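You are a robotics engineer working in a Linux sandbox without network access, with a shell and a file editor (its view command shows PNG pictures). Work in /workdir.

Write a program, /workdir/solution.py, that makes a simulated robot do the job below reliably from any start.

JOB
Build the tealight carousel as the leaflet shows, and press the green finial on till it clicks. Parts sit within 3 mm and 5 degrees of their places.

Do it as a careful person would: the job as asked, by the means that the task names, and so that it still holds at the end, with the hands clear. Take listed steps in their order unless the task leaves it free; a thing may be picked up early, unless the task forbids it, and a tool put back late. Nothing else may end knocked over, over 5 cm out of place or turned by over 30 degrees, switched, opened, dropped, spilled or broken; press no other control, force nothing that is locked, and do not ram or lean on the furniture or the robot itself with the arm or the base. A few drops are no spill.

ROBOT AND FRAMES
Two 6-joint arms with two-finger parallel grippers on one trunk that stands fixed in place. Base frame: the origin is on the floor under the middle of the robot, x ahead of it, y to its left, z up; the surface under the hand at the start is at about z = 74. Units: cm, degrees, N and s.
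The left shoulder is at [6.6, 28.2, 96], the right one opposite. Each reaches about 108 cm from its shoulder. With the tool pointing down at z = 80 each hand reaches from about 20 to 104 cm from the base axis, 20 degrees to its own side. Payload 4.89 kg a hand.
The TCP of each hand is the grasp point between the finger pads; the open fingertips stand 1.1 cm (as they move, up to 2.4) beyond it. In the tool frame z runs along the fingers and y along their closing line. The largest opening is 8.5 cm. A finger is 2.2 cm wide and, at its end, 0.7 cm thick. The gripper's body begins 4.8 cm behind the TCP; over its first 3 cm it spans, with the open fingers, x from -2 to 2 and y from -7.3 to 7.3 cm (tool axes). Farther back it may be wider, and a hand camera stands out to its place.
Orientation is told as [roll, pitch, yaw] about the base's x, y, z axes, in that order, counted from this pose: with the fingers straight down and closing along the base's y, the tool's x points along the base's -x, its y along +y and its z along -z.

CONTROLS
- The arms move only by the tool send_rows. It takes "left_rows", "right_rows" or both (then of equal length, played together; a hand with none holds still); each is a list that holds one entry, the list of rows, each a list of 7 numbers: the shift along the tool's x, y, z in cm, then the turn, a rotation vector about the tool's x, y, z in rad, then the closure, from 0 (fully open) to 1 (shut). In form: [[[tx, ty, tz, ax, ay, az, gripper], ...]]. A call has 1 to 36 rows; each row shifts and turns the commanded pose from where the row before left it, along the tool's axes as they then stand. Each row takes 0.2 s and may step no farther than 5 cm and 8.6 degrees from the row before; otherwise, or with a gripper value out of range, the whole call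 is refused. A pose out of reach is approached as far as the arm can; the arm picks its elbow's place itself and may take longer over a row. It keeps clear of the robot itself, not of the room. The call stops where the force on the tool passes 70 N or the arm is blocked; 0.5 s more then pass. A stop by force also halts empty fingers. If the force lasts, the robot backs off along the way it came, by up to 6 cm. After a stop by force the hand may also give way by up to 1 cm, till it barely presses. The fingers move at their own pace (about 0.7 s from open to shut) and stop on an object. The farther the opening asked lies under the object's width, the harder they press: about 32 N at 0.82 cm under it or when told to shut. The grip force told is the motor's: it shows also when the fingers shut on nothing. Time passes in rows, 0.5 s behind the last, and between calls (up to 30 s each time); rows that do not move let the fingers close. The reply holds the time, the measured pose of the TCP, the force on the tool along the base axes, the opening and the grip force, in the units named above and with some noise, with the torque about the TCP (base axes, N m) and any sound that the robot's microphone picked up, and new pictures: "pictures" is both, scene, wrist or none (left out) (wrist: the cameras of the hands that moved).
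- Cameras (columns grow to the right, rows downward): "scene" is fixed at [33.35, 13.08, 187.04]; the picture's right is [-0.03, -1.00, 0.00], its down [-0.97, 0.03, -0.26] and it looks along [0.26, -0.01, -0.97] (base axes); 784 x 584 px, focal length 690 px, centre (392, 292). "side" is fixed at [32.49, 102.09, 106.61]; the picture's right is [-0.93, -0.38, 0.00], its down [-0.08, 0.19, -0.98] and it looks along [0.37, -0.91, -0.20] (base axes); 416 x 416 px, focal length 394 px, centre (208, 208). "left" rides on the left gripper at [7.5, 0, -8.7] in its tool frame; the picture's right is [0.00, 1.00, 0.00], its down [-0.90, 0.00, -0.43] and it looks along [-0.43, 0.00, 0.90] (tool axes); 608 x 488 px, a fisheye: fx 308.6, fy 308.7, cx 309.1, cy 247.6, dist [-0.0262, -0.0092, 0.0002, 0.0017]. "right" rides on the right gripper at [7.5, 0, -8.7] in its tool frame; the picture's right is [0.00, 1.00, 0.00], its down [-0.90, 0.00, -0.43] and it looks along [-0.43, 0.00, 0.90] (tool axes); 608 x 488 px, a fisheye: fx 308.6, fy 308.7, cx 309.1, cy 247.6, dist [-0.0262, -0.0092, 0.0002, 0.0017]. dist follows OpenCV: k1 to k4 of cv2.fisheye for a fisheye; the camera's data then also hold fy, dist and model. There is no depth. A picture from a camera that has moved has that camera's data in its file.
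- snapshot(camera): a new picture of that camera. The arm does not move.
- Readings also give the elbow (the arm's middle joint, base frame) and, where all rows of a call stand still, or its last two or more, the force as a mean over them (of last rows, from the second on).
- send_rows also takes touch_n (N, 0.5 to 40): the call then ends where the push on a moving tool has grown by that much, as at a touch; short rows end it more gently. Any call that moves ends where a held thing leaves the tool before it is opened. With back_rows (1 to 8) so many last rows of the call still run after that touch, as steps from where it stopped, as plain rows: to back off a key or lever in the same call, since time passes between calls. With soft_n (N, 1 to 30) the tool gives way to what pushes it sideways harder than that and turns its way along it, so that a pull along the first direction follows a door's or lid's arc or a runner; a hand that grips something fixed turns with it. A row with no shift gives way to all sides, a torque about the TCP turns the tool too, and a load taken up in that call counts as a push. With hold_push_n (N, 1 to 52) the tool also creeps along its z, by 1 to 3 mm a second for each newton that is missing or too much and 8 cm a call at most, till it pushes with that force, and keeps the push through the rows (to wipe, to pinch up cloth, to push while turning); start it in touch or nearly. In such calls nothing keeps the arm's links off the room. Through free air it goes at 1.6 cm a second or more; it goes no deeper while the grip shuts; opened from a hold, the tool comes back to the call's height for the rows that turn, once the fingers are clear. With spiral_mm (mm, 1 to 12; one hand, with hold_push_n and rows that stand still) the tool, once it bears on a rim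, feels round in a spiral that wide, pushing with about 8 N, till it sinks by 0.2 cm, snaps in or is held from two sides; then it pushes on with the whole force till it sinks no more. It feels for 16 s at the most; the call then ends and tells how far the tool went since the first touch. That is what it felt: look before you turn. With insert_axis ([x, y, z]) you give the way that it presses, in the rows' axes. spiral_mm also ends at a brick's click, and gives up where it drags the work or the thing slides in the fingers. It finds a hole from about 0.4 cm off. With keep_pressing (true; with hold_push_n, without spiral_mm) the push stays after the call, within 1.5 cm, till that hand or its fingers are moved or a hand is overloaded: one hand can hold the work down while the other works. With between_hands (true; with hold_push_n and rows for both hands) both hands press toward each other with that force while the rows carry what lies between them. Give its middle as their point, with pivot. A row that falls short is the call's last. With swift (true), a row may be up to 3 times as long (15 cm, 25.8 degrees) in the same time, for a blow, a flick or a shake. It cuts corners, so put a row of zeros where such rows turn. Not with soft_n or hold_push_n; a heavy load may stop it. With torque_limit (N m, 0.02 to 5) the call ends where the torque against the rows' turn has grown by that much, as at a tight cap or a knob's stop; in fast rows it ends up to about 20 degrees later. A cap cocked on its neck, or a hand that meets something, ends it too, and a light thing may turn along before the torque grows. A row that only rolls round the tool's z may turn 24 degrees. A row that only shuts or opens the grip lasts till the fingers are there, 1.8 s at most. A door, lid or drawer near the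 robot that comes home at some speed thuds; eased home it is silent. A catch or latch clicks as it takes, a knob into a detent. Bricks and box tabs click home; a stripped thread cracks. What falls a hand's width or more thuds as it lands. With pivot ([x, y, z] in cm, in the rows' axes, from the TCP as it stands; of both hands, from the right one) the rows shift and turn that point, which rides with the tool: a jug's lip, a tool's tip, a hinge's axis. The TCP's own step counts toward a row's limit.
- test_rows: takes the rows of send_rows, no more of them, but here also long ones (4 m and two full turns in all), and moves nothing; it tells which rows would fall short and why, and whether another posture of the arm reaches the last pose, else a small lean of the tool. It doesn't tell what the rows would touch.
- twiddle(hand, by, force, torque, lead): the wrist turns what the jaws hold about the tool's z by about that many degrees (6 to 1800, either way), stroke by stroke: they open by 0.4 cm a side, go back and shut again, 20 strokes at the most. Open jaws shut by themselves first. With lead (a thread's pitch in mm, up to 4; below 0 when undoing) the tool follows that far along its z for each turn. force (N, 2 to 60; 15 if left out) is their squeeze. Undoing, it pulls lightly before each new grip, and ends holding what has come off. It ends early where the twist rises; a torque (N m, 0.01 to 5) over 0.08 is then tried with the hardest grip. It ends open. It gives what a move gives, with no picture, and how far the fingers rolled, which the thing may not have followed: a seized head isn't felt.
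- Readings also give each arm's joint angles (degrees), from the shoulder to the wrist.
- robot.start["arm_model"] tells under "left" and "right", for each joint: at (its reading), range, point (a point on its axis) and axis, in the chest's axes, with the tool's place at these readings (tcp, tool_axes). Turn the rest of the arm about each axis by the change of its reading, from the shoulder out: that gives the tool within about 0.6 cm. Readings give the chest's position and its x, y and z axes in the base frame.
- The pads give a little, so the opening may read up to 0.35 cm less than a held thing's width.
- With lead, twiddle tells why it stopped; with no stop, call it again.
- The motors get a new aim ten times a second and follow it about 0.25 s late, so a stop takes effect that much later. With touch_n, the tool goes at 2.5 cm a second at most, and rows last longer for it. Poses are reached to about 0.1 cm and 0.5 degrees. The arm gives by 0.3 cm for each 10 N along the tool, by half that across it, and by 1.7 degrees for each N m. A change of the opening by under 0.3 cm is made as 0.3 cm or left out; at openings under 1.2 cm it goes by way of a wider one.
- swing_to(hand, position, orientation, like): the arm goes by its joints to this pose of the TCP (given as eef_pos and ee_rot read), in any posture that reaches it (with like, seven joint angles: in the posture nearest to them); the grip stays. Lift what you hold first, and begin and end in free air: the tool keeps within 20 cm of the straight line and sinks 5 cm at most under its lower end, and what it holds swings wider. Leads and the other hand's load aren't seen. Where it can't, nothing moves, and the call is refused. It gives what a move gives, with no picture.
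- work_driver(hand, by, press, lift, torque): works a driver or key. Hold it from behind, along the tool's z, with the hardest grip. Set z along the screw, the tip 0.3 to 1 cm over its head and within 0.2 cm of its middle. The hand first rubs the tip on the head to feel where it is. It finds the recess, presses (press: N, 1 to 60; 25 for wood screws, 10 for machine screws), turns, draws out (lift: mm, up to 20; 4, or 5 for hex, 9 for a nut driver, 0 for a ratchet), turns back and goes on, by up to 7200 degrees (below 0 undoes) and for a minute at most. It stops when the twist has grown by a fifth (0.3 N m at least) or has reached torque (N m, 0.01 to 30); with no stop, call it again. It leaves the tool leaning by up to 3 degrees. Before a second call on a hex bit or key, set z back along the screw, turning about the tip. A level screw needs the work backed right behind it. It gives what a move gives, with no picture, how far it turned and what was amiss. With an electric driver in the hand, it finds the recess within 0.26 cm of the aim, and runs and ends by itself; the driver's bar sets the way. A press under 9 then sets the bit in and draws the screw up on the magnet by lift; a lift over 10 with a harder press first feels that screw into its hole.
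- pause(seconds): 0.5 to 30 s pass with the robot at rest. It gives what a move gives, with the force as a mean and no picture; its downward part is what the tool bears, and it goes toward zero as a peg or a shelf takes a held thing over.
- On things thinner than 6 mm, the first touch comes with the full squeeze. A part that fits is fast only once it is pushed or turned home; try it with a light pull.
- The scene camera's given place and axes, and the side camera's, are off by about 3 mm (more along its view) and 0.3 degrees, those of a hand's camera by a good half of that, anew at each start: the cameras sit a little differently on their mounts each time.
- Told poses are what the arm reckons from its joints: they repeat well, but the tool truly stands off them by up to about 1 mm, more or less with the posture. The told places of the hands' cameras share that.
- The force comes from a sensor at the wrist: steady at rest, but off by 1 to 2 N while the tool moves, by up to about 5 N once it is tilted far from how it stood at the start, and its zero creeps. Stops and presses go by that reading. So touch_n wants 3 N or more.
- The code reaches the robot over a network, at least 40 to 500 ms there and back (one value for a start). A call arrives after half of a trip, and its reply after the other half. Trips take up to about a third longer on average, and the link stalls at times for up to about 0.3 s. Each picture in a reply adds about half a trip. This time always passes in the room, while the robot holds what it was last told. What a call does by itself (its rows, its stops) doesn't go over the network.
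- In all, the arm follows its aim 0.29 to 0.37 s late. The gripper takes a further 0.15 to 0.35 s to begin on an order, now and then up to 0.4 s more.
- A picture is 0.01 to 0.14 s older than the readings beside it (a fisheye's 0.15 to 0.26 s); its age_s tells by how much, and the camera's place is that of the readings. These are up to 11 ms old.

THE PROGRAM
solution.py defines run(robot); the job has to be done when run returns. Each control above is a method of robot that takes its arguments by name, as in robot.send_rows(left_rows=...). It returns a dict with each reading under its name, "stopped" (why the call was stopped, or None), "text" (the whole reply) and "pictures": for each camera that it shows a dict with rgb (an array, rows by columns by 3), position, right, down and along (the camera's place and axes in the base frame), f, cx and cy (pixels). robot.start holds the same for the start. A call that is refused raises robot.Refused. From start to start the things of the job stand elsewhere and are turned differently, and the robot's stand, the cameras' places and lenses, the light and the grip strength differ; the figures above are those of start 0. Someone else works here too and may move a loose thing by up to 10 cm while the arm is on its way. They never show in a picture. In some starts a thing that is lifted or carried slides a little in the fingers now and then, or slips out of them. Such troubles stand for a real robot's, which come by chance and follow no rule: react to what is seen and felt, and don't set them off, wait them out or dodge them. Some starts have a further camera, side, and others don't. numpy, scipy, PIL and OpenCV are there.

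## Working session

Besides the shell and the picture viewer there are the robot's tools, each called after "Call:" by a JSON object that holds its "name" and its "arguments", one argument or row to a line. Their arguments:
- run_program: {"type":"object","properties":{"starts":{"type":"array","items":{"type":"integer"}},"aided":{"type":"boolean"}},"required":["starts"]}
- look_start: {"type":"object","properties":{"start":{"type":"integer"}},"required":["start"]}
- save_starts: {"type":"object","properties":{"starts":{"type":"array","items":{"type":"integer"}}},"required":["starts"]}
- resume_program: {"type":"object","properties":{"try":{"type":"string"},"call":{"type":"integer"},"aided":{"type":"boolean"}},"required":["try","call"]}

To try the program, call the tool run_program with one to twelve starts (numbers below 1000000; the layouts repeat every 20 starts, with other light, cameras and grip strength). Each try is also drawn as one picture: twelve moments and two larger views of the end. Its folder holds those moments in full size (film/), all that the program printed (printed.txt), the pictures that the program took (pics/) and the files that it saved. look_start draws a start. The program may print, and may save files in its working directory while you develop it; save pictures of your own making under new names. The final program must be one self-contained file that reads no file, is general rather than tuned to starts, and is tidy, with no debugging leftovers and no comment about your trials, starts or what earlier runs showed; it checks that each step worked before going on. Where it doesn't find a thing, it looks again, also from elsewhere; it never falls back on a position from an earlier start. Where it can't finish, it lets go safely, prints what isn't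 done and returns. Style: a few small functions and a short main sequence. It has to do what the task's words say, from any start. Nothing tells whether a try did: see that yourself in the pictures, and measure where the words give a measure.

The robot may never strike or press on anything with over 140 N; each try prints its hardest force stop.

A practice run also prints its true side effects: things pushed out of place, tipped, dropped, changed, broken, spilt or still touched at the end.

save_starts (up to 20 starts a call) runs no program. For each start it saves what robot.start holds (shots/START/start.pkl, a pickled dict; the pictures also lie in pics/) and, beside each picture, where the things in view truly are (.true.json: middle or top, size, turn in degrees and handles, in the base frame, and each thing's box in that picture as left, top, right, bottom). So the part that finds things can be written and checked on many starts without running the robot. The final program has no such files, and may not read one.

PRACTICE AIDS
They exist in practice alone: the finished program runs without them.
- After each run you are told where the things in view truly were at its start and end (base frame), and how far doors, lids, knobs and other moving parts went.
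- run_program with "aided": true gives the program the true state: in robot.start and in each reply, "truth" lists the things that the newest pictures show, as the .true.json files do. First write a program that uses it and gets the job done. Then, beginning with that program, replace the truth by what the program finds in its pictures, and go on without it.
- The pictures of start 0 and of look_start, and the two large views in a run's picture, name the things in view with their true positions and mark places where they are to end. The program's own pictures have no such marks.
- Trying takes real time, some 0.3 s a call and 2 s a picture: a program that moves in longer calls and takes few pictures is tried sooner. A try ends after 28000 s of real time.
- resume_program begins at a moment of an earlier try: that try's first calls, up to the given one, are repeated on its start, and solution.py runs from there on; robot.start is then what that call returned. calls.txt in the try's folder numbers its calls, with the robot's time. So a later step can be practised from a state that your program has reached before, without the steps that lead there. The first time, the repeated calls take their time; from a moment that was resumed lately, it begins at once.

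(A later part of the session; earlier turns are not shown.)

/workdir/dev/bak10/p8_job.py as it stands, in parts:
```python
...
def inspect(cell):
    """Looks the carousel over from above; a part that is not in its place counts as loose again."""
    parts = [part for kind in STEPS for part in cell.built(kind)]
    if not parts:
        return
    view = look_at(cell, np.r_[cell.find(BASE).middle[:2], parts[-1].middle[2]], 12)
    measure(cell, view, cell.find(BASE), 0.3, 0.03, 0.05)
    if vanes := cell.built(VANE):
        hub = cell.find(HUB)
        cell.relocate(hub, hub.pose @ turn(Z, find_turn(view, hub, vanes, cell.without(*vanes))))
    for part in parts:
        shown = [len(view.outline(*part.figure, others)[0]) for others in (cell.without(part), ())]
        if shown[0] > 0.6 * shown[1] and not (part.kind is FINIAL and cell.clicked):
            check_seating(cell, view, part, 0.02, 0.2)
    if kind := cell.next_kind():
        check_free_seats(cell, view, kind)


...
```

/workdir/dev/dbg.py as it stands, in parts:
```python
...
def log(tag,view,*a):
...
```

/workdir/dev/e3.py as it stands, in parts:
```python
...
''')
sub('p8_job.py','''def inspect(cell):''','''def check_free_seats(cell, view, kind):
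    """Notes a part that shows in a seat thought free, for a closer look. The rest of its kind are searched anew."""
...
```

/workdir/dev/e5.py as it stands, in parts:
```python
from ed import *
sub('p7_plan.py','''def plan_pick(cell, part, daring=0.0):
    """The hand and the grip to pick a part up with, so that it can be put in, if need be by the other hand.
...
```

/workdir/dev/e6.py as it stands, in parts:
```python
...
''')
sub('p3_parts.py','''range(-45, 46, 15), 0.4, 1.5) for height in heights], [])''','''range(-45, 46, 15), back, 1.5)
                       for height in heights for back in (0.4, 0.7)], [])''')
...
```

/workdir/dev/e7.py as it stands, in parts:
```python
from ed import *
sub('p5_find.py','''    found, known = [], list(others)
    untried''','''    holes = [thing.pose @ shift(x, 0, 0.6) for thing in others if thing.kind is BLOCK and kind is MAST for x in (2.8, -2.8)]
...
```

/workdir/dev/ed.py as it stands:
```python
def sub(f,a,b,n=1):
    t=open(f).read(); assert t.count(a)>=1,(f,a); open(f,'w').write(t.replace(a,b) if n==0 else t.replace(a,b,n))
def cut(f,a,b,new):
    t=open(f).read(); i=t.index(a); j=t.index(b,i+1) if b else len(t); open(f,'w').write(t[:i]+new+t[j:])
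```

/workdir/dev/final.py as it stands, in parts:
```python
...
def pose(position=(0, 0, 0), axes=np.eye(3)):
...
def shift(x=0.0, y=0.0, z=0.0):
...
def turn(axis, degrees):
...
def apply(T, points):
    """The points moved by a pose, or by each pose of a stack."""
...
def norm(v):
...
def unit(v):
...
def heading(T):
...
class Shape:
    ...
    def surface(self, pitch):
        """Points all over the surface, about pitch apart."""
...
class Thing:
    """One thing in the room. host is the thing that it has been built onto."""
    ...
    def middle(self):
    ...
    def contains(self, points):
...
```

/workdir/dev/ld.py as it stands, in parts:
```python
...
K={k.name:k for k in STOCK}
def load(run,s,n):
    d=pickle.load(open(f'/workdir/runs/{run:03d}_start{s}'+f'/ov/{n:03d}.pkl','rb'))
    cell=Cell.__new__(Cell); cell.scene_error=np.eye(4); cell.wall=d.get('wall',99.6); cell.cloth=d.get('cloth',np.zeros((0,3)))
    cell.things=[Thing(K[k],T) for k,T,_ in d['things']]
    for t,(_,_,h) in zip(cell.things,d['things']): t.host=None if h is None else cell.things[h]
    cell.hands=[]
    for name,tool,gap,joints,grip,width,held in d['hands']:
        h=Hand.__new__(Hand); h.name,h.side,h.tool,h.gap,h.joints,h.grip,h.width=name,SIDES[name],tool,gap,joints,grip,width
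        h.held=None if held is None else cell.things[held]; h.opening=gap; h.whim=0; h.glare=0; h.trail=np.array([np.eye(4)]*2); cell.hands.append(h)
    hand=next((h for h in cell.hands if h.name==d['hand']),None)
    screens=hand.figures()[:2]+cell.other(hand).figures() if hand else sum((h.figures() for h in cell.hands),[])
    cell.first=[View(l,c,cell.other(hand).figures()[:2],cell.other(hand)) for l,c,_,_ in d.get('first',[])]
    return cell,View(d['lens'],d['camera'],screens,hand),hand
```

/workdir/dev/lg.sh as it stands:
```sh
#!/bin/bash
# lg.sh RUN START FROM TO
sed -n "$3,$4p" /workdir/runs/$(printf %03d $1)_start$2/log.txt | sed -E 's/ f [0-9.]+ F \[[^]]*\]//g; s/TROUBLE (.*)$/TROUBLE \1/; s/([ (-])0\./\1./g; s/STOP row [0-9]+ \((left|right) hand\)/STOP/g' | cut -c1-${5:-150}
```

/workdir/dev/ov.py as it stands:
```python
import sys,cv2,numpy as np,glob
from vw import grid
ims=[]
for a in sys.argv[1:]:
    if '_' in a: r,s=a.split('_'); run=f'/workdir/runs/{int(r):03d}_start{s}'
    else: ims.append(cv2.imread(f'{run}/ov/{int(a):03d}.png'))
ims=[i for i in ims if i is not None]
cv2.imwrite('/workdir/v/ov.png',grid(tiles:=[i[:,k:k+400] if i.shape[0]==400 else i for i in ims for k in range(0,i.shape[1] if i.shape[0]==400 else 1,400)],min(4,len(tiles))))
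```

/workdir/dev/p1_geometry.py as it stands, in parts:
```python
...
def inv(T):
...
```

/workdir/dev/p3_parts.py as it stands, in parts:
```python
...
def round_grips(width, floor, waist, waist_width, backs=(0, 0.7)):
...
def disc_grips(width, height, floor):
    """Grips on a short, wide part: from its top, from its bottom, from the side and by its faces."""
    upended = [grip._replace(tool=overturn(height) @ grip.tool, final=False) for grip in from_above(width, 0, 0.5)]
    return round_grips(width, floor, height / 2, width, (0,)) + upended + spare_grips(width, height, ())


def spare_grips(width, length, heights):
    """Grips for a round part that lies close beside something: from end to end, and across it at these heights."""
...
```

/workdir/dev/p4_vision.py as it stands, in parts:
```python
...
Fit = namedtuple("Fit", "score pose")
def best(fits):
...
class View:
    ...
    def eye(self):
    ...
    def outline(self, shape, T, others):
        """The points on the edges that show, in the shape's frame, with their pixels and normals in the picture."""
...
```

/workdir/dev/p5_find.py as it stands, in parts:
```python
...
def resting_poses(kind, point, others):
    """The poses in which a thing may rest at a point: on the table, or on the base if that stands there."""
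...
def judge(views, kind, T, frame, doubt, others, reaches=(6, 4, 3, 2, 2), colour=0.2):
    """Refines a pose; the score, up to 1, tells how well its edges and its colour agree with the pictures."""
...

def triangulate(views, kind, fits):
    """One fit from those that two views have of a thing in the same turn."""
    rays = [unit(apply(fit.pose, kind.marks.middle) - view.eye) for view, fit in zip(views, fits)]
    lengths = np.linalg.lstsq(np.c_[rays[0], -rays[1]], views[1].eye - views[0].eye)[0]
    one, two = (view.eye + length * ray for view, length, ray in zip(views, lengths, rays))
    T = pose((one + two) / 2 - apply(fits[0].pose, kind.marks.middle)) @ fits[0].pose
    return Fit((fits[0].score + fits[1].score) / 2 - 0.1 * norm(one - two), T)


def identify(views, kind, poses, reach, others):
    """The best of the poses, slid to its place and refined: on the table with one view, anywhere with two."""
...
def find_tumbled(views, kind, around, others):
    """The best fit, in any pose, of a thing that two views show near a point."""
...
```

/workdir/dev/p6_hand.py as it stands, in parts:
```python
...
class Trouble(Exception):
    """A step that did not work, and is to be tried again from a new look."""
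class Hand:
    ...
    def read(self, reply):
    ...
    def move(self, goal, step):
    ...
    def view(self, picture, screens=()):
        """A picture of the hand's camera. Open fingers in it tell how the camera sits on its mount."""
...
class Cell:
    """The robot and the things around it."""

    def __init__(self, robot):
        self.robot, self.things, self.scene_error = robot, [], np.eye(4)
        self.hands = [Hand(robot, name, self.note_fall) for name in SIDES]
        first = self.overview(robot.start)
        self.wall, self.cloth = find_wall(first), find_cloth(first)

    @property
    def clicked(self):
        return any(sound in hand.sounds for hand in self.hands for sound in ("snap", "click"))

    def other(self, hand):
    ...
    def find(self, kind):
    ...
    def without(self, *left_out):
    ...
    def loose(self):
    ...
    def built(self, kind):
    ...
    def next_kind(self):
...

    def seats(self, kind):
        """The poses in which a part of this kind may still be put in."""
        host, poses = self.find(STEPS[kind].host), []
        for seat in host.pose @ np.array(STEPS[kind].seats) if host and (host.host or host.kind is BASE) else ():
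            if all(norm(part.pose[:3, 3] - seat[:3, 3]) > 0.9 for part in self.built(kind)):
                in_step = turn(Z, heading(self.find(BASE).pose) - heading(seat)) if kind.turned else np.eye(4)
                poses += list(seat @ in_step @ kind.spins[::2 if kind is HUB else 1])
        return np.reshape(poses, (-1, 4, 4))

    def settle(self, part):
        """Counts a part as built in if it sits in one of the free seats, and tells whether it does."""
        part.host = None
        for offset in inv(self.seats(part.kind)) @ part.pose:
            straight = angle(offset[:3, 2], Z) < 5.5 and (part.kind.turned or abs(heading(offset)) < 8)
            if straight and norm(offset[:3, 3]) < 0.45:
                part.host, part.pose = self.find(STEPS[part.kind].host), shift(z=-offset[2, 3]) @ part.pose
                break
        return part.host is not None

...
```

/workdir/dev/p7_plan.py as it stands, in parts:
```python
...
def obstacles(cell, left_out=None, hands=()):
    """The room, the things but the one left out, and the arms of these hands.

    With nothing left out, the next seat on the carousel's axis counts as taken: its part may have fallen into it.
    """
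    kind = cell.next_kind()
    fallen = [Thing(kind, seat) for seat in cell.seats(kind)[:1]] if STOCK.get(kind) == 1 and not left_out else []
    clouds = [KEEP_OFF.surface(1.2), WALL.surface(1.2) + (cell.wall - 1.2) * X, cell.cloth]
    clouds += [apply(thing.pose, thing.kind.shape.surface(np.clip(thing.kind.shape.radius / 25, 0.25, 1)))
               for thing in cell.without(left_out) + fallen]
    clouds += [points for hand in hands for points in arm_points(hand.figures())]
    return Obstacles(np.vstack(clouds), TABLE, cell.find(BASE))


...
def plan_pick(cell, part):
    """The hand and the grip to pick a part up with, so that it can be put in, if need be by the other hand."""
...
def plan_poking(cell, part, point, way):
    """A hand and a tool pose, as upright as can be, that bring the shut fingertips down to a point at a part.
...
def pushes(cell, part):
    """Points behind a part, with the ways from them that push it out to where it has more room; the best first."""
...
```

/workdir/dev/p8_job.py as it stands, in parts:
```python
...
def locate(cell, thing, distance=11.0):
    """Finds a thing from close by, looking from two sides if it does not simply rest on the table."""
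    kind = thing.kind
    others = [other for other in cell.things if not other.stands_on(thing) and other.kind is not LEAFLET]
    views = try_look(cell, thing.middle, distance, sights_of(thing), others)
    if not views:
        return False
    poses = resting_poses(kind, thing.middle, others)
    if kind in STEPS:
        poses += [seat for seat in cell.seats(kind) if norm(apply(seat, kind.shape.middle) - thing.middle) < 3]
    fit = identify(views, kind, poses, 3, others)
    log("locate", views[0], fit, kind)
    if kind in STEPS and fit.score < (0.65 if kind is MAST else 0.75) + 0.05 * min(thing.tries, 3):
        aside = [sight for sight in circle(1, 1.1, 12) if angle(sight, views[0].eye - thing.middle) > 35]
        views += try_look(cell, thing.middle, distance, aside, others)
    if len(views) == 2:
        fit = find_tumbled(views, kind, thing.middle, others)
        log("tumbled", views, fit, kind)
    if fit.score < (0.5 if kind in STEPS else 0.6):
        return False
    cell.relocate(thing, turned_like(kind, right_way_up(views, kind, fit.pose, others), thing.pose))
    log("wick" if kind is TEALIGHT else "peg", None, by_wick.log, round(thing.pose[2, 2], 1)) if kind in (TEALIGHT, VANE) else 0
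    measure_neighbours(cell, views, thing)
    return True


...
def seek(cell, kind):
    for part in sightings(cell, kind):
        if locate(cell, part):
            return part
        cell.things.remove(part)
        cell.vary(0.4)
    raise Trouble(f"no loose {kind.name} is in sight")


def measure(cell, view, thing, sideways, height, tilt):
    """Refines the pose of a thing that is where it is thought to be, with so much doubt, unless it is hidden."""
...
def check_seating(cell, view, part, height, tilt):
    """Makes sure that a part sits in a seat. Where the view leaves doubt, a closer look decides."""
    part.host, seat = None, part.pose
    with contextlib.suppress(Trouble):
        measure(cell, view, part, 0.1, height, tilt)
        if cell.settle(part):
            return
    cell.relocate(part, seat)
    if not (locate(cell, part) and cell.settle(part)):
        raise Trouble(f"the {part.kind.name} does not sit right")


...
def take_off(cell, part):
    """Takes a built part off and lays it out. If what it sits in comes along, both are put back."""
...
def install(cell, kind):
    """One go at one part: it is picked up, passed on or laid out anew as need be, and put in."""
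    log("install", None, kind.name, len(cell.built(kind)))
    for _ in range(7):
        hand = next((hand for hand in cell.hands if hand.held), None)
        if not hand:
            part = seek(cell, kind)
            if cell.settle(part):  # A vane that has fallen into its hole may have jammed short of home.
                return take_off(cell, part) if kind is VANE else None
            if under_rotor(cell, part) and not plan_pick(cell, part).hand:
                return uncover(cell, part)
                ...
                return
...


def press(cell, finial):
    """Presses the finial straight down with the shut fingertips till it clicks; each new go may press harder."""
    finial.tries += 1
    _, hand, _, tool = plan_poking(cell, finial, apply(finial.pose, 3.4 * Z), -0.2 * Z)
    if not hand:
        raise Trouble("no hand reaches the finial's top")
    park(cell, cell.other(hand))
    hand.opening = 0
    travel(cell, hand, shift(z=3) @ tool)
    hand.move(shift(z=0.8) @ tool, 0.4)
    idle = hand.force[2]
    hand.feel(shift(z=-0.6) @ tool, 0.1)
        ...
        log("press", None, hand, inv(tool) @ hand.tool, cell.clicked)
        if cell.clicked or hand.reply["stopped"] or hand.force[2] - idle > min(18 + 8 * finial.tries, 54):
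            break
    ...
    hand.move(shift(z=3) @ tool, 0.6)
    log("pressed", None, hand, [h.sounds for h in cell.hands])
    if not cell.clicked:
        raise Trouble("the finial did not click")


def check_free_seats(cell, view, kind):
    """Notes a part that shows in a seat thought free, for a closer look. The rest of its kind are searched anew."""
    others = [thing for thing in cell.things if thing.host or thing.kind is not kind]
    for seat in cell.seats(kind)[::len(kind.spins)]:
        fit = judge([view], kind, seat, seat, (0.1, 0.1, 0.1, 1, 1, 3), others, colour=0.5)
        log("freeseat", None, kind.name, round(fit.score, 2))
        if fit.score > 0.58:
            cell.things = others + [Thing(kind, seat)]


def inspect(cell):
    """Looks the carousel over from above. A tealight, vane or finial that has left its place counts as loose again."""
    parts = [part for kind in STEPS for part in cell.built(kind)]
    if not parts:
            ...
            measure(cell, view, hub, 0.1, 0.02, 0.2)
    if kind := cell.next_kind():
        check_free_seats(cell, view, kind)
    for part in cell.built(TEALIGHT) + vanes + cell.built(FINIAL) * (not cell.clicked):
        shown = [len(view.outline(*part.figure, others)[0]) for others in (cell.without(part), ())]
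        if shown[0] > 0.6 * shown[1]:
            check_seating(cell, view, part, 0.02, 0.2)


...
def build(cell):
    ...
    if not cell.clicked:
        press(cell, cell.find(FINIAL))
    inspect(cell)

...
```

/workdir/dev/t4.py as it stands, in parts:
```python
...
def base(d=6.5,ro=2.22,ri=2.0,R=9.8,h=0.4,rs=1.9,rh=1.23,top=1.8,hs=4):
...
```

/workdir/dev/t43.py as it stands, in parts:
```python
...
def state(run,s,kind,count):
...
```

```bash
cd /workdir/dev; f(){ awk -v p="$2" -v N=$3 '$0~p{f=1} f{print; n++} n>N{exit}' ../runs/046_start$1/log.txt | sed -E 's/ f [0-9.]+ F \[[^]]*\]//g; s/left t=.*\] right t=[^]]*\]//; s/([ (-])0\./\1./g' | cut -c1-140 | grep -v "^[0-9]* \(side\|held\|measure tealight\|freeseat\|survey\|peg\)"; }; echo == 13; f 13 "DROP .'vane', 1" 48; echo == 12; f 12 "DROP .'vane', 5" 26; echo == 3;  f 3 "DROP .'teal" 30
```

```text
== 13
165 DROP ('vane', 1) .35
166 TROUBLE  forced drop ('vane', 1)  
167 measure base .79 (64.99 11.13 74.07) yaw 89.5 tilt .4 d [0.02 .03 .02]
168 measure hub .84 (65.00 11.18 88.78) yaw 89.4 tilt .3 d [ .05 -.   -.01]
176 measure vane .83 (66.51 10.28 91.36) yaw -30.4 tilt 2.0 d [-.12  .1  -.03]
177 install vane 1 t=613.8
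178 moved []
180 locate vane .64 (68.12 13.61 78.60) yaw 29.0 tilt .3
181 tumbled vane .77 (67.07 12.27 92.75) yaw 29.8 tilt 17.3
183 pick 1.3 left w .78 final True tilt 17 in-part 0 at [67. 12. 93.]
184 measure vane .75 (67.10 12.27 92.76) yaw 29.7 tilt 17.1 d [0.04 .   .03]
185 taken left t=650.5 gap .79 err .06 -.06 -.04 | -.2 .2 .2
186 measure base .89 (64.93 11.13 74.05) yaw 89.0 tilt .4 d [ .03 -.08 -.01]
187 measure hub .17 (64.28 9.44 88.77) yaw 109.9 tilt .5 d [-.67 -1.89 -.  ]
188 TROUBLE  the hub is not where it was  
189 down left t=667.8 gap .79 
190 measure base .82 (64.93 11.24 74.05) yaw 89.1 tilt .4 d [ .01  .11 -.  ]
191 measure hub .18 (67.09 12.05 88.77) yaw 108.9 tilt .5 d [2.15 .61 .  ]
199 measure vane .15 (66.49 10.74 91.37) yaw -33.0 tilt 2.1 d [-.05  .02 -.  ]
200 locate vane .16 (69.60 14.12 76.29) yaw -81.9 tilt 90.0
201 tumbled vane .22 (61.77 5.77 78.59) yaw 60.4 tilt .1
202 TROUBLE  the vane does not sit right  
203 moved [('vane', array([70.4,  8.2, 91.1]))]
205 measure base .84 (64.89 11.20 74.05) yaw 88.9 tilt .4 d [-.04 -.04  .  ]
== 12
272 DROP ('vane', 5) -.3
273 TROUBLE  forced drop ('vane', 5)  
274 measure base .81 (61.89 8.63 74.02) yaw 14.7 tilt .4 d [0.05 .09 .01]
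275 measure hub .79 (61.77 8.62 88.77) yaw 16.5 tilt .3 d [-.08 -.02 -.  ]
277 measure vane .87 (61.35 6.80 91.38) yaw -104.3 tilt 2.0 d [-.09 -.02  .05]
278 measure vane .86 (63.14 7.28 91.37) yaw -44.3 tilt 2.5 d [-.23 -.16  .02]
279 measure vane .89 (62.21 10.44 91.39) yaw 75.5 tilt 2.1 d [ .06 -.02  .03]
280 measure vane .86 (63.61 9.12 91.38) yaw 15.7 tilt 2.1 d [ .11 -.17  .01]
281 measure vane .90 (59.99 8.12 91.38) yaw -164.2 tilt 2.1 d [-.11  .12  .04]
282 install vane 5 t=1085.7
283 locate vane .83 (60.28 10.02 91.43) yaw 135.8 tilt 1.4
285 pick 2.3 right w .78 final True tilt 10 in-part 10 at [60. 10. 91.]
286 measure vane .81 (60.16 10.12 91.45) yaw 135.9 tilt 1.4 d [-.13  .09  .  ]
287 taken right t=1103.4 gap .81 err -.00 .04 -.02 | -.2 .4 .4
288 measure hub .32 (61.88 8.41 88.84) yaw 10.4 tilt .5 d [ .14 -.12  .01]
289 TROUBLE  the hub is not where it was  
290 measure base .76 (61.87 8.65 74.09) yaw 13.8 tilt .3 d [-.01  .05  .01]
291 measure hub .92 (61.74 8.55 88.82) yaw 15.4 tilt .5 d [ .02 -.03 -.01]
293 measure vane .93 (61.32 6.76 91.43) yaw -104.6 tilt 1.8 d [0.08 .02 .05]
294 measure vane .89 (63.08 7.25 91.43) yaw -44.4 tilt 2.4 d [0.03 .12 .04]
295 measure vane .85 (62.21 10.35 91.44) yaw 75.3 tilt 1.9 d [-.08  .01  .01]
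296 measure vane .78 (63.57 9.05 91.43) yaw 15.6 tilt 2.1 d [-.04  .1   .01]
297 measure vane .89 (59.98 8.07 91.41) yaw -164.5 tilt 2.1 d [ .03 -.06 -.  ]
298 measure vane .88 (60.29 10.20 91.49) yaw 136.1 tilt 1.5 d [0.12 .02 .01]
== 3
52 DROP ('tealight', 2) -.3
53 TROUBLE  forced drop ('tealight', 2)  
54 measure base .86 (71.44 12.98 73.97) yaw 84.7 tilt .1 d [-.03 -.01 -.01]
59 install tealight 2 t=252.5
60 moved []
62 locate tealight .86 (66.33 8.74 75.87) yaw 87.2 tilt 1.0
63 wick [0.28] 1.0
64 install tealight 3 t=268.2
65 locate tealight .49 (63.66 -46.19 75.89) yaw -178.0 tilt 90.0
66 tumbled tealight .40 (59.13 -55.16 76.97) yaw 44.4 tilt 24.5
67 moved []
69 locate tealight .33 (63.88 -45.89 75.90) yaw 30.9 tilt 89.9
70 tumbled tealight .38 (61.27 -48.40 75.41) yaw -116.3 tilt 3.9
71 moved []
73 locate tealight .44 (60.74 16.16 75.90) yaw 161.9 tilt 89.3
74 tumbled tealight .74 (62.05 15.03 75.85) yaw -10.6 tilt 89.6
75 wick [1.22] -.0
76 TROUBLE  the tealight could not be gripped where it lay  
77 measure base .90 (71.50 13.04 73.99) yaw 84.7 tilt .1 d [-.03  .03 -.04]
82 install tealight 3 t=357.1
```

```bash
cd /workdir/dev; ./lg.sh 46 3 76 130 150 | grep -v "measure\|freeseat\|survey\|wick"; python ov.py 46_3 74 >/dev/null 2>&1
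```

```text
76 TROUBLE left t=275.3 gap 8.52 at [ 33.  58. 106.] right t=326.9 gap 8.52 at [63. 13. 86.] the tealight could not be gripped where it lay  
82 install tealight 3 t=357.1
83 locate tealight .12 (56.19 17.69 75.89) yaw -142.0 tilt 89.9
84 tumbled tealight .35 (66.73 8.65 75.80) yaw -11.0 tilt .2
85 moved []
87 locate tealight .25 (62.81 -44.98 75.89) yaw 76.7 tilt 89.9
88 tumbled tealight .42 (59.96 -57.59 73.90) yaw -114.7 tilt 10.2
89 moved []
91 locate tealight .27 (62.85 -42.00 75.92) yaw -94.2 tilt 90.5
92 tumbled tealight .38 (59.10 -46.39 74.04) yaw 3.6 tilt .2
93 locate tealight .15 (60.49 17.24 75.91) yaw -80.2 tilt 90.4
94 tumbled tealight .69 (60.39 15.31 75.84) yaw 173.9 tilt 89.8
96 TROUBLE left t=494.1 gap 8.52 at [59. 16. 85.] right t=477.1 gap 8.52 at [ 33. -58. 106.] the tealight could not be gripped where it lay  
97 moved [('tealight', array([61.2, 15.1, 75.8]))]
104 install tealight 3 t=530.4
105 locate tealight .33 (64.12 -46.18 75.89) yaw 26.0 tilt 90.0
106 tumbled tealight .42 (59.69 -52.96 74.44) yaw -64.6 tilt 14.4
107 moved []
109 locate tealight .36 (65.97 -46.83 75.91) yaw 15.6 tilt 89.7
110 tumbled tealight .16 (58.03 -52.10 75.91) yaw 3.6 tilt 90.3
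111 moved []
113 locate tealight .26 (62.55 -44.36 75.92) yaw 91.0 tilt 90.0
114 tumbled tealight .37 (62.32 -47.81 77.48) yaw -155.4 tilt 19.8
115 locate tealight .62 (60.38 15.35 75.86) yaw 154.6 tilt 89.8
116 tumbled tealight .54 (62.02 14.90 75.85) yaw 107.3 tilt 90.0
118 TROUBLE left t=639.4 gap 8.52 at [61. 11. 86.] right t=597.4 gap 8.52 at [ 33. -58. 106.] the tealight could not be gripped where it lay  
119 moved [('tealight', array([61.2, 15.1, 75.9]))]
126 install tealight 3 t=676.8
127 locate tealight .52 (60.24 -45.82 75.91) yaw 21.7 tilt 90.0
128 tumbled tealight .48 (59.77 -46.88 74.62) yaw 86.6 tilt 29.9
129 moved []
```

View /workdir/v/ov.png

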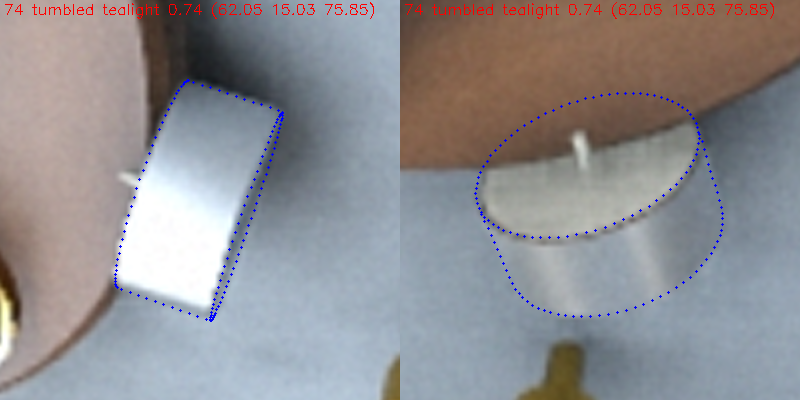

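```bash
cd /workdir/dev; cat t43.py; ls -la t43* t44.py t45.py t46.py; head -30 t44.py
```

```text
# share of dropped poses that plan_pick reaches
from ld import *
import sys,re,time,collections,multiprocessing as mp
def state(run,s,kind,count):
    d=f'/workdir/runs/{run:03d}_start{s}'
    L=open(d+'/log.txt').read().split('\n')
    i=next(i for i,l in enumerate(L) if re.match(rf'\d+ install {kind} {count}',l))
    n=next(int(l.split()[0]) for l in L[i:] if re.match(rf'\d+ locate {kind}',l))
    cell=load(run,s,n)[0]
    for h in cell.hands: h.tool=home(h.side); h.joints=joints_for(h.side,h.tool)[0]; h.held=None; h.gap=h.opening=OPEN
    return cell
def sample(name,seed,rmax=26):
    rng=np.random.default_rng(seed); kind=K[name]
    s=int(rng.integers(44,68)); run=27 if s<56 else 28
    cell=state(run,s,name,int(rng.integers(0,STOCK[kind])))
    part=next(t for t in cell.loose() if t.kind is kind); base=cell.find(BASE)
    tree=obstacles(cell,part).tree
    rests=[r for r in kind.rests if apply(r,kind.shape.corners)[:,2].min()<.5]
    while True:
        r,a=rng.uniform(9,rmax),rng.uniform(0,6.28)
        p=base.middle[:2]+r*np.array([np.cos(a),np.sin(a)])
        if p[0]>cell.wall-12 or p[0]<32: continue
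        k=int(rng.integers(len(rests))); T=shift(*p,TABLE)@rests[k]
        pts=apply(T,kind.shape.surface(.3))
        if tree.query(pts)[0].min()>.3 and not any(o.contains(pts).any() for o in cell.without(part)) and norm(pts[:,:2]-base.middle[:2]).min()>9.8: break
    part.pose=T
    return cell,part,r
def job(a):
    name,seed=a; cell,part,r=sample(name,seed)
    t=time.time(); plan=plan_pick(cell,part)
    return name,seed,round(r,1),tuple(np.round(part.pose[2,:3],1) if not part.kind.turned else [round(part.pose[2,2],1)]),len(cell.built(part.kind)),plan.cost,time.time()-t
if __name__=='__main__':
    names=sys.argv[2:]; N=int(sys.argv[1])
    with mp.Pool(4) as P: R=P.map(job,[(n,s) for n in names for s in range(N)],1)
    pickle.dump(R,open('t43.pkl','wb'))
    G=collections.defaultdict(list)
    for name,seed,r,rest,k,c,t in R: G[name,tuple(map(float,rest)),r<17].append(c<np.inf)
    for k in sorted(G): print(k,sum(G[k]),'/',len(G[k]))
    print('time',np.mean([r[-1] for r in R]),max(r[-1] for r in R))
-rw-r--r-- 1 agent agent 22112 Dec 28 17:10 t43.pkl
-rw-r--r-- 1 agent agent  2151 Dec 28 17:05 t43.py
-rw-r--r-- 1 agent agent 22012 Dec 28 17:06 t43_vane.pkl
-rw-r--r-- 1 agent agent   678 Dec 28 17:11 t44.py
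-rw-r--r-- 1 agent agent  2447 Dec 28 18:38 t45.py
-rw-r--r-- 1 agent agent  1381 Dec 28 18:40 t46.py
from t43 import *
def job2(a):
    cell,part,r=sample(*a); out=[]
    for k in range(3):
        t=time.time(); w=next(plans_to_drag(cell,part),None)
        if w is None: out.append('no drag'); break
        part.pose=pose(w[0])@part.pose
        c=plan_pick(cell,part).cost
        out.append((w[1].hand.name,round(angle(w[1].pose[:3,2],-Z)),round(w[1].cost,1),round(c,1),round(time.time()-t)))
        if c<np.inf: break
    return a,round(r,1),out
if __name__=='__main__':
    A=[(r[0],r[1]) for f in ('t43_vane.pkl','t43.pkl') for r in pickle.load(open(f,'rb')) if r[5]>1e9]
    with mp.Pool(2) as P:
        for r in P.imap(job2,A): print(str(r).replace('np.float64',''))
```

```bash
cd /workdir/dev; cat > t53.py <<'E'
# parts that have come to rest against something: is there a grip, or a push?
from t43 import *
def sample2(name,seed):
    rng=np.random.default_rng(seed); kind=K[name]
    s=int(rng.integers(44,68)); run=27 if s<56 else 28
    cell=state(run,s,name,int(rng.integers(0,STOCK[kind])))
    part=next(t for t in cell.loose() if t.kind is kind)
    other=cell.find([BASE,BASE,HOLDER,BLOCK,LEAFLET][seed%5])
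    tree=obstacles(cell,part).tree
    rests=[r for r in kind.rests if apply(r,kind.shape.corners)[:,2].min()<.5]
    lying=[r for r in rests if abs(r[2,2])<.9]
    near=apply(other.pose,other.kind.shape.surface(.2)); near=near[near[:,2]<TABLE+2]; T2=cKDTree(near)
    for _ in range(300):
        a=rng.uniform(0,6.28); u=np.array([np.cos(a),np.sin(a),0])
        rs=lying if rng.random()<.8 else rests
        T=shift(*(other.middle+26*u)[:2],TABLE)@rs[int(rng.integers(len(rs)))]
        pts=apply(T,kind.shape.surface(.3))
        for _ in range(40):
            d,i=T2.query(pts); k=d.argmin()
            if d[k]<.13: break
            T=pose(-u*(d[k]-.08))@T; pts=apply(T,kind.shape.surface(.3))
        if seed%2 and abs(T[2,2])<.5 and kind.turned:   # flush
            n=unit((pts[k]-near[i[k]])*(1,1,0)); m=apply(T,kind.shape.middle)
            if other.kind is BASE: n=unit((m-other.middle)*(1,1,0))
            want=np.degrees(np.arctan2(n[1],n[0]))+(rng.choice([0,180]) if kind in (TEALIGHT,HUB) else rng.choice([90,-90]))
            T=pose(m+n*8)@turn(Z,want-np.degrees(np.arctan2(T[1,2],T[0,2])))@pose(-m)@T; pts=apply(T,kind.shape.surface(.3))
            for _ in range(40):
                d=T2.query(pts)[0].min()
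                if d<.13: break
                T=pose(-n*(d-.08))@T; pts=apply(T,kind.shape.surface(.3))
        m=apply(T,kind.shape.middle)
        if T2.query(pts)[0].min()<.2 and 32<m[0]<cell.wall-14 and -42<m[1]<55 and tree.query(pts)[0].min()>.02 and not any(o.contains(pts).any() for o in cell.without(part)): break
    else: return None,None,None
    part.pose=T
    return cell,part,other.kind.name
def job(a):
    cell,part,o=sample2(*a)
    if not cell: return
    c=plan_pick(cell,part).cost; push=None
    if c==np.inf: push=any(plan_poking(cell,part,s,w).hand for s,w in pushes(cell,part))
    return a,o,round(abs(part.pose[2,2])),c<np.inf,push,part.middle.round(0)
if __name__=='__main__':
    N=int(sys.argv[1])
    with mp.Pool(2) as P: R=[r for r in P.map(job,[(n,s) for n in sys.argv[2:] for s in range(N)],1) if r]
    G=collections.defaultdict(list)
    for a,o,up,g,p,m in R: G[a[0],o,up].append((g,p,a[1]))
    for k in sorted(G): print(k,'n',len(G[k]),'grip',sum(g for g,p,_ in G[k]),'push',sum(bool(p) for g,p,_ in G[k]),'none',[s for g,p,s in G[k] if not g and not p])
E
time OMP_NUM_THREADS=1 timeout 575 python t53.py 60 tealight hub
```

```text
('hub', 'base', 0) n 24 grip 24 push 0 none []
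('hub', 'block', 0) n 12 grip 12 push 0 none []
('hub', 'holder', 0) n 12 grip 11 push 0 none [17]
('hub', 'leaflet', 0) n 12 grip 12 push 0 none []
('tealight', 'base', 0) n 24 grip 22 push 1 none [6]
('tealight', 'block', 0) n 12 grip 7 push 2 none [8, 28, 43]
('tealight', 'holder', 0) n 12 grip 9 push 0 none [7, 17, 42]
('tealight', 'leaflet', 0) n 12 grip 12 push 0 none []
real	1m59.495s
user	3m51.234s
sys	0m0.962s
```

```bash
cd /workdir/dev; python - <<'E'
from ed import sub
sub('p3_parts.py', """    return round_grips(width, floor, height / 2, width, (0,)) + upended + spare_grips(width, height, ())
""", """    spare = spare_grips(width, height, (0.3, height - 0.3))
    return round_grips(width, floor, height / 2, width, (0,)) + upended + spare
""")
E
time OMP_NUM_THREADS=1 timeout 575 python t53.py 60 tealight hub
```

```text
('hub', 'base', 0) n 24 grip 24 push 0 none []
('hub', 'block', 0) n 12 grip 12 push 0 none []
('hub', 'holder', 0) n 12 grip 12 push 0 none []
('hub', 'leaflet', 0) n 12 grip 12 push 0 none []
('tealight', 'base', 0) n 24 grip 24 push 0 none []
('tealight', 'block', 0) n 12 grip 10 push 0 none [8, 28]
('tealight', 'holder', 0) n 12 grip 12 push 0 none []
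('tealight', 'leaflet', 0) n 12 grip 12 push 0 none []
real	1m20.262s
user	2m33.892s
sys	0m1.034s
```

```bash
cd /workdir/dev; cat > t54.py <<'E'
from t53 import *
for s in map(int,sys.argv[2:]):
    cell,part,o=sample2(sys.argv[1],s); print(s,o,part.middle,part.pose[:3,2])
    for t in cell.without(part):
        d=cKDTree(apply(t.pose,t.kind.shape.surface(.3))).query(apply(part.pose,part.kind.shape.surface(.3)))[0].min()
        if d<8: print('   ',t.kind.name,t.middle,round(heading(t.pose)),round(d,1))
E
python t54.py tealight 8 28; time OMP_NUM_THREADS=1 timeout 560 python t53.py 50 mast spindle finial vane
```

```text
8 block [78.   19.85 75.9 ] [0.64 0.77 0.  ]
    leaflet [91.61 35.12 87.26] 4 3.4
    block [73.39 20.89 75.21] 94 0.1
    mast [73.09 23.58 80.34] 94 3.1
28 block [73.82 27.45 75.9 ] [-0.98 -0.17  0.  ]
    leaflet [83.99 30.2  87.21] -1 0.0
    block [69.89 26.29 75.24] 86 0.1
    mast [70.17 29.05 80.3 ] 87 1.4
real	9m20.016s
user	0m0.482s
sys	0m0.051s
```

```bash
cd /workdir/dev; pkill -f t53.py; python - <<'E'
from ed import sub
# the column is checked again
sub('p8_job.py', '''    """Looks the carousel over from above. A tealight, vane or finial that has left its place counts as loose again."""
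''', '''    """Looks the carousel over from above; a part that is not in its place counts as loose again."""
''')
sub('p8_job.py', '''        with contextlib.suppress(Trouble):
            measure(cell, view, hub, 0.1, 0.02, 0.2)
    if kind := cell.next_kind():
        check_free_seats(cell, view, kind)
    for part in cell.built(TEALIGHT) + vanes + cell.built(FINIAL) * (not cell.clicked):
        shown = [len(view.outline(*part.figure, others)[0]) for others in (cell.without(part), ())]
        if shown[0] > 0.6 * shown[1]:
''', '''    if kind := cell.next_kind():
        check_free_seats(cell, view, kind)
    for part in parts:
        shown = [len(view.outline(*part.figure, others)[0]) for others in (cell.without(part), ())]
        if shown[0] > 0.6 * shown[1] and not (part.kind is FINIAL and cell.clicked):
''')
sub('p8_job.py', """                return take_off(cell, part) if kind is VANE else None
""", """                return press(cell, part, 1.2, 10) if kind is VANE else None
""")
sub('p8_job.py', '''def press(cell, finial):
    """Presses the finial straight down with the shut fingertips till it clicks; each new go may press harder."""
    finial.tries += 1
    _, hand, _, tool = plan_poking(cell, finial, apply(finial.pose, 3.4 * Z), -0.2 * Z)
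    if not hand:
        raise Trouble("no hand reaches the finial's top")
''', '''def press(cell, part, top, force):
    """Presses straight down on a part's top with the shut fingertips, till it clicks or bears so much force."""
    _, hand, _, tool = plan_poking(cell, part, apply(part.pose, top * Z), -0.2 * Z)
    if not hand:
        raise Trouble(f"no hand reaches the {part.kind.name}'s top")
''')
sub('p8_job.py', "    hand.move(shift(z=0.8) @ tool, 0.4)\n", "    hand.move(shift(z=1.6) @ tool, 0.4)\n")
sub('p8_job.py', "hand.force[2] - idle > min(18 + 8 * finial.tries, 54):", "hand.force[2] - idle > force:")
sub('p8_job.py', '''    log("pressed", None, hand, [h.sounds for h in cell.hands])
    if not cell.clicked:
        raise Trouble("the finial did not click")
''', '''    log("pressed", None, hand, [h.sounds for h in cell.hands])


def click_on(cell, finial):
    """Presses the finial on, harder at each new go."""
    finial.tries += 1
    press(cell, finial, 3.4, min(18 + 8 * finial.tries, 54))
    if not cell.clicked:
        raise Trouble("the finial did not click")
''')
sub('p8_job.py', "        press(cell, cell.find(FINIAL))\n", "        click_on(cell, cell.find(FINIAL))\n")
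E
python -c "import drop2"; (for k in spindle finial mast vane; do OMP_NUM_THREADS=1 timeout 900 python t53.py 30 $k; done > t53.out 2>&1 &) ; f(){ awk -v p="$2" -v N=$3 '$0~p{f=1} f{print; n++} n>N{exit}' ../runs/046_start$1/log.txt | sed -E 's/ f [0-9.]+ F \[[^]]*\]//g; s/left t=.*\] right t=[^]]*\]//; s/([ (-])0\./\1./g' | cut -c1-140 | grep -v "^[0-9]* \(side\|held\|measure tealight\|measure vane\|survey\|peg\)"; }; f 6 "DROP .'vane', 5" 110 | head -75
```

```text
294 DROP ('vane', 5) -.3
295 TROUBLE  forced drop ('vane', 5)  
296 measure base .86 (69.17 15.97 73.93) yaw 87.3 tilt .2 d [0.08 .07 .01]
297 measure hub .81 (69.10 16.00 88.69) yaw 87.0 tilt .7 d [-.04 -.03 -.  ]
298 freeseat vane .82
305 install vane 5 t=1332.0
306 moved []
308 locate vane .59 (69.07 17.65 91.31) yaw 87.6 tilt .6
309 tumbled vane .35 (69.15 18.47 93.38) yaw 84.9 tilt 33.0
310 moved []
312 locate vane .14 (71.76 19.50 78.60) yaw 157.6 tilt .1
313 tumbled vane .06 (72.35 20.38 76.21) yaw 38.3 tilt 147.1
314 moved []
316 locate vane .21 (58.87 19.22 76.83) yaw 40.4 tilt .4
317 tumbled vane .35 (71.07 22.18 76.92) yaw 93.2 tilt 31.9
318 locate vane .14 (61.64 3.70 76.80) yaw 77.7 tilt .0
319 tumbled vane .11 (61.43 12.29 77.45) yaw -36.4 tilt 92.6
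320 locate vane .48 (61.00 19.75 78.59) yaw 59.2 tilt .1
321 tumbled vane .32 (65.26 19.21 78.59) yaw 39.1 tilt .2
322 locate vane -.05 (91.89 32.72 74.47) yaw -92.4 tilt 90.0
323 tumbled vane .35 (83.21 37.89 74.43) yaw -78.0 tilt 90.1
324 locate vane .18 (74.56 7.79 78.59) yaw 127.8 tilt .1
325 tumbled vane .17 (74.22 12.26 90.15) yaw -119.8 tilt 32.4
326 locate vane .45 (60.80 26.48 76.27) yaw -22.2 tilt 90.6
327 tumbled vane .38 (64.27 25.02 79.00) yaw 175.5 tilt 86.7
328 locate vane .13 (58.86 38.00 76.80) yaw .8 tilt .1
329 tumbled vane .15 (72.26 23.97 76.36) yaw 173.2 tilt 85.7
330 locate vane .52 (67.86 14.12 78.61) yaw 41.7 tilt .1
331 tumbled vane .36 (69.23 24.09 81.75) yaw -107.8 tilt 89.9
332 TROUBLE  no loose vane is in sight  
333 moved []
335 measure base .79 (68.46 17.03 73.94) yaw 93.9 tilt .2 d [-.72  1.06  .01]
336 measure hub .77 (68.50 17.04 88.71) yaw -77.1 tilt .5 d [ .11 -.01  .  ]
337 freeseat vane .9
343 install vane 5 t=1915.7
344 locate vane .80 (68.94 15.22 91.29) yaw -78.5 tilt 1.4
346 pick 5.3 left w .78 final True tilt 9 in-part 10 at [69. 15. 91.]
348 taken left t=1939.9 gap .8 err -.05 -.01 .06 | -.1 -.0 -.3
349 measure hub .37 (68.43 17.06 88.70) yaw -76.6 tilt .9 d [-.16  .11 -.02]
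350 TROUBLE  the hub is not where it was  
351 measure base .81 (68.52 17.11 73.95) yaw 93.8 tilt .4 d [0.02 .07 .01]
352 measure hub .86 (68.50 17.13 88.71) yaw -78.3 tilt .9 d [-.12  .09 -.01]
353 freeseat finial .07
361 install finial 0 t=1957.7
362 locate finial .94 (54.08 -21.84 74.86) yaw -52.9 tilt 89.8
363 pick 7.7 right w 1.78 final False tilt 0 in-part 90 at [ 54. -22.  75.]
364 measure finial .89 (54.07 -21.78 74.85) yaw -137.6 tilt 90.0 d [-.    .06 -.02]
365 taken right t=1996.8 gap 1.8 err .04 .05 .02 | -.2 .2 -.2
366 handover 1.8 left w 1.78 final True tilt 45 in-part 0 at [ 47. -11.  81.]
368 taken left t=2021.5 gap 1.8 err .03 -.04 .03 | .5 .4 .1
369 measure base .84 (68.47 17.07 73.96) yaw 93.7 tilt .4 d [-.04 -.03  .  ]
370 measure hub .99 (68.50 17.11 88.69) yaw -78.5 tilt 1.0 d [ .04  .01 -.02]
371 measure base .86 (68.48 17.06 73.97) yaw 93.6 tilt .4 d [ .01 -.02  .01]
372 measure hub .97 (68.54 17.09 88.72) yaw -78.5 tilt .6 d [ .01 -.    .01]
375 DROP ('finial', 0) -.3
376 TROUBLE  forced drop ('finial', 0)  
377 measure base .75 (68.55 17.09 73.98) yaw 94.6 tilt .4 d [0.07 .03 .01]
378 measure hub .79 (68.53 17.18 88.72) yaw -78.3 tilt .7 d [-.07  .05 -.  ]
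379 freeseat finial .89
388 install finial 0 t=2085.1
389 locate finial .13 (71.25 10.53 76.69) yaw -80.0 tilt 90.0
390 tumbled finial .79 (68.43 17.03 91.63) yaw 16.1 tilt 2.3
391 press left t=2115.3 gap .0  -.06 -.05 .07 | -.2 .1 -.2 False
392 press left t=2116.5 gap .0  -.07 .02 .07 | -.3 .1 -.3 False
393 press left t=2117.8 gap .0  -.05 -.02 .09 | -.4 .0 -.3 False
394 press left t=2119.1 gap .0  -.06 .04 .11 | -.5 .0 -.3 False
395 press left t=2120.4 gap .0 heard: snap  -.05 .04 .20 | -.6 .0 -.3 True
396 pressed left t=2124.2 gap .0  [' snap', '']
397 measure base .81 (68.46 17.06 73.99) yaw 93.2 tilt .2 d [ .    .03 -.01]
398 measure hub .82 (68.51 17.10 88.72) yaw -78.4 tilt .5 d [ .11 -.12 -.  ]
```

```bash
cd /workdir/dev; python - <<'E'
from ed import sub
sub('p7_plan.py', '''    """The room, the things but the one left out, and the arms of these hands.

    With nothing left out, the next seat on the carousel's axis counts as taken: its part may have fallen into it.
    """
    kind = cell.next_kind()
    fallen = [Thing(kind, seat) for seat in cell.seats(kind)[:1]] if STOCK.get(kind) == 1 and not left_out else []
''', '''    """The room, the things but the one left out, the arms of these hands, and the seats that a lost part may be in."""
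    fallen = [Thing(cell.lost, seat) for seat in cell.seats(cell.lost, spun=False)] if cell.lost in STEPS else []
''')
sub('p6_hand.py', '''    """The robot and the things around it."""

    def __init__(self, robot):
        self.robot, self.things, self.scene_error = robot, [], np.eye(4)
''', '''    """The robot and the things around it. lost is the kind of a part that was not where it was looked for."""

    def __init__(self, robot):
        self.robot, self.things, self.lost, self.scene_error = robot, [], None, np.eye(4)
''')
sub('p6_hand.py', '''    def seats(self, kind):
        """The poses in which a part of this kind may still be put in."""''', '''    def seats(self, kind, spun=True):
        """The poses in which a part of this kind may still be put in; if not spun, just one for each seat."""''')
sub('p6_hand.py', "poses += list(seat @ in_step @ kind.spins[::2 if kind is HUB else 1])", "poses += list(seat @ in_step @ kind.spins[:None if spun else 1:2 if kind is HUB else 1])")
sub('p8_job.py', '''        if locate(cell, part):
            return part
        cell.things.remove(part)
''', '''        cell.lost = None if locate(cell, part) else kind
        if not cell.lost:
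            return part
        cell.things.remove(part)
''')
sub('p8_job.py', '''    poses = resting_poses(kind, thing.middle, others)
    if kind in STEPS:
        poses += [seat for seat in cell.seats(kind) if norm(apply(seat, kind.shape.middle) - thing.middle) < 3]
    fit = identify(views, kind, poses, 3, others)
''', '''    seats = [seat for seat in cell.seats(kind) if norm(apply(seat, kind.shape.middle) - thing.middle) < 3]
    fit = identify(views, kind, resting_poses(kind, thing.middle, others) + seats, 3, others)
''')
sub('p8_job.py', '''        fit = find_tumbled(views, kind, thing.middle, others)
''', '''        seated = [Fit(score - 0.1, T) for score, T in judge_seats(views, kind, seats[::len(kind.spins)], others)]
        fit = best([find_tumbled(views, kind, thing.middle, others), *seated])
        log("seats", None, [round(f.score, 2) for f in seated])
''')
sub('p8_job.py', '''    for seat in cell.seats(kind)[::len(kind.spins)]:
        fit = judge([view], kind, seat, seat, (0.1, 0.1, 0.1, 1, 1, 3), others, colour=0.5)
        log("freeseat", None, kind.name, round(fit.score, 2))
        if fit.score > 0.58:
            cell.things = others + [Thing(kind, seat)]
''', '''    fit = best(judge_seats([view], kind, cell.seats(kind, spun=False), others))
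    log("freeseat", None, kind.name, round(fit.score, 2))
    if fit.score > 0.58:
        cell.things = others + [Thing(kind, fit.pose)]
''')
sub('p5_find.py', '''def triangulate(''', '''def judge_seats(views, kind, seats, others):
    return [judge(views, kind, seat, seat, (0.1, 0.1, 0.1, 1, 1, 3), others, colour=0.5) for seat in seats]


def triangulate(''')
E
grep -n "seats(" p?_*.py; sed -n '/def seats/,/return np.reshape/p' p6_hand.py; cat t53.out
```

```text
p5_find.py:57:def judge_seats(views, kind, seats, others):
p6_hand.py:159:    def seats(self, kind, spun=True):
p6_hand.py:171:        for offset in inv(self.seats(part.kind)) @ part.pose:
p6_hand.py:180:        below = [seat for seat in self.seats(part.kind) if norm((seat - part.pose)[:2, 3]) < 0.9]
p7_plan.py:37:    fallen = [Thing(cell.lost, seat) for seat in cell.seats(cell.lost, spun=False)] if cell.lost in STEPS else []
p7_plan.py:103:    seats, depth = cell.seats(kind), STEPS[kind].depth
p8_job.py:51:    seats = [seat for seat in cell.seats(kind) if norm(apply(seat, kind.shape.middle) - thing.middle) < 3]
p8_job.py:58:        seated = [Fit(score - 0.1, T) for score, T in judge_seats(views, kind, seats[::len(kind.spins)], others)]
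p8_job.py:437:def check_free_seats(cell, view, kind):
p8_job.py:440:    fit = best(judge_seats([view], kind, cell.seats(kind, spun=False), others))
p8_job.py:457:        check_free_seats(cell, view, kind)
    def seats(self, kind, spun=True):
        """The poses in which a part of this kind may still be put in; if not spun, just one for each seat."""
        host, poses = self.find(STEPS[kind].host), []
        for seat in host.pose @ np.array(STEPS[kind].seats) if host and (host.host or host.kind is BASE) else ():
            if all(norm(part.pose[:3, 3] - seat[:3, 3]) > 0.9 for part in self.built(kind)):
                in_step = turn(Z, heading(self.find(BASE).pose) - heading(seat)) if kind.turned else np.eye(4)
                poses += list(seat @ in_step @ kind.spins[:None if spun else 1:2 if kind is HUB else 1])
        return np.reshape(poses, (-1, 4, 4))
```

```bash
cd /workdir/dev; python - <<'E'
from ed import sub
import re
s=open('p6_hand.py').read()
a=s.index("    def seats(self, kind, spun=True):"); b=s.index("    def settle(self, part):")
s=s[:a]+'''    def seats(self, kind):
        """The poses in which a part of this kind may still be put in; a round one is turned like the base."""
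        host = kind in STEPS and self.find(STEPS[kind].host)
        seats = host.pose @ np.array(STEPS[kind].seats) if host and (host.host or host.kind is BASE) else ()
        return [seat @ turn(Z, (heading(self.find(BASE).pose) - heading(seat)) * kind.turned) for seat in seats
                if all(norm((part.pose - seat)[:3, 3]) > 0.9 for part in self.built(kind))]

'''+s[b:]
open('p6_hand.py','w').write(s)
sub('p6_hand.py', "for offset in inv(self.seats(part.kind)) @ part.pose:", "for offset in [inv(seat) @ part.pose for seat in self.seats(part.kind)]:")
sub('p7_plan.py', "for seat in cell.seats(cell.lost, spun=False)] if cell.lost in STEPS else []", "for seat in cell.seats(cell.lost)]")
sub('p7_plan.py', """    seats, depth = cell.seats(kind), STEPS[kind].depth
""", """    spins, depth = kind.spins[::2 if kind is HUB else 1], STEPS[kind].depth
    seats = np.array([seat @ spin for seat in cell.seats(kind) for spin in spins])
""")
sub('p8_job.py', "seats[::len(kind.spins)], others)]", "seats, others)]")
sub('p8_job.py', "cell.seats(kind, spun=False)", "cell.seats(kind)")
sub('ld.py', "cell=Cell.__new__(Cell); cell.scene_error", "cell=Cell.__new__(Cell); cell.lost=None; cell.scene_error")
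E
python -c "import drop2"; grep -n "^def inv" -A4 p1_geometry.py; sed -n '/^def locate/,/^def measure_neigh/p' p8_job.py; cat t53.out
cat > t55.py <<'E'
from ld import *
for run,s,n,kind in ((46,6,309,VANE),):
    cell,view,hand=load(run,s,n); views=cell.first+[view]
    for f in judge_seats(views,kind,cell.seats(kind),[t for t in cell.things if t.host or t.kind not in (kind,LEAFLET)]): print(round(f.score,2))
E
python t55.py
```

```text
45:def inv(T):
46-    return np.linalg.inv(T)
47-
48-
49-def apply(T, points):
def locate(cell, thing, distance=11.0):
    """Finds a thing from close by, looking from two sides if it does not simply rest on the table."""
    kind = thing.kind
    others = [other for other in cell.things if not other.stands_on(thing) and other.kind is not LEAFLET]
    views = try_look(cell, thing.middle, distance, sights_of(thing), others)
    if not views:
        return False
    seats = [seat for seat in cell.seats(kind) if norm(apply(seat, kind.shape.middle) - thing.middle) < 3]
    fit = identify(views, kind, resting_poses(kind, thing.middle, others) + seats, 3, others)
    log("locate", views[0], fit, kind)
    if kind in STEPS and fit.score < (0.65 if kind is MAST else 0.75) + 0.05 * min(thing.tries, 3):
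        aside = [sight for sight in circle(1, 1.1, 12) if angle(sight, views[0].eye - thing.middle) > 35]
        views += try_look(cell, thing.middle, distance, aside, others)
    if len(views) == 2:
        seated = [Fit(score - 0.1, T) for score, T in judge_seats(views, kind, seats, others)]
        fit = best([find_tumbled(views, kind, thing.middle, others), *seated])
        log("seats", None, [round(f.score, 2) for f in seated])
        log("tumbled", views, fit, kind)
    if fit.score < (0.5 if kind in STEPS else 0.6):
        return False
    cell.relocate(thing, turned_like(kind, right_way_up(views, kind, fit.pose, others), thing.pose))
    log("wick" if kind is TEALIGHT else "peg", None, by_wick.log, round(thing.pose[2, 2], 1)) if kind in (TEALIGHT, VANE) else 0
    measure_neighbours(cell, views, thing)
    return True


def measure_neighbours(cell, views, thing):
0.73
```

```bash
cd /workdir/dev; sleep 240; cat t53.out; pgrep -af t53 | head -3
```

```text
('spindle', 'base', 0) n 12 grip 8 push 4 none []
('spindle', 'block', 0) n 6 grip 6 push 0 none []
('spindle', 'holder', 0) n 6 grip 2 push 1 none [7, 17, 22]
('spindle', 'leaflet', 0) n 6 grip 5 push 1 none []
18223 timeout 900 python t53.py 30 finial
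```

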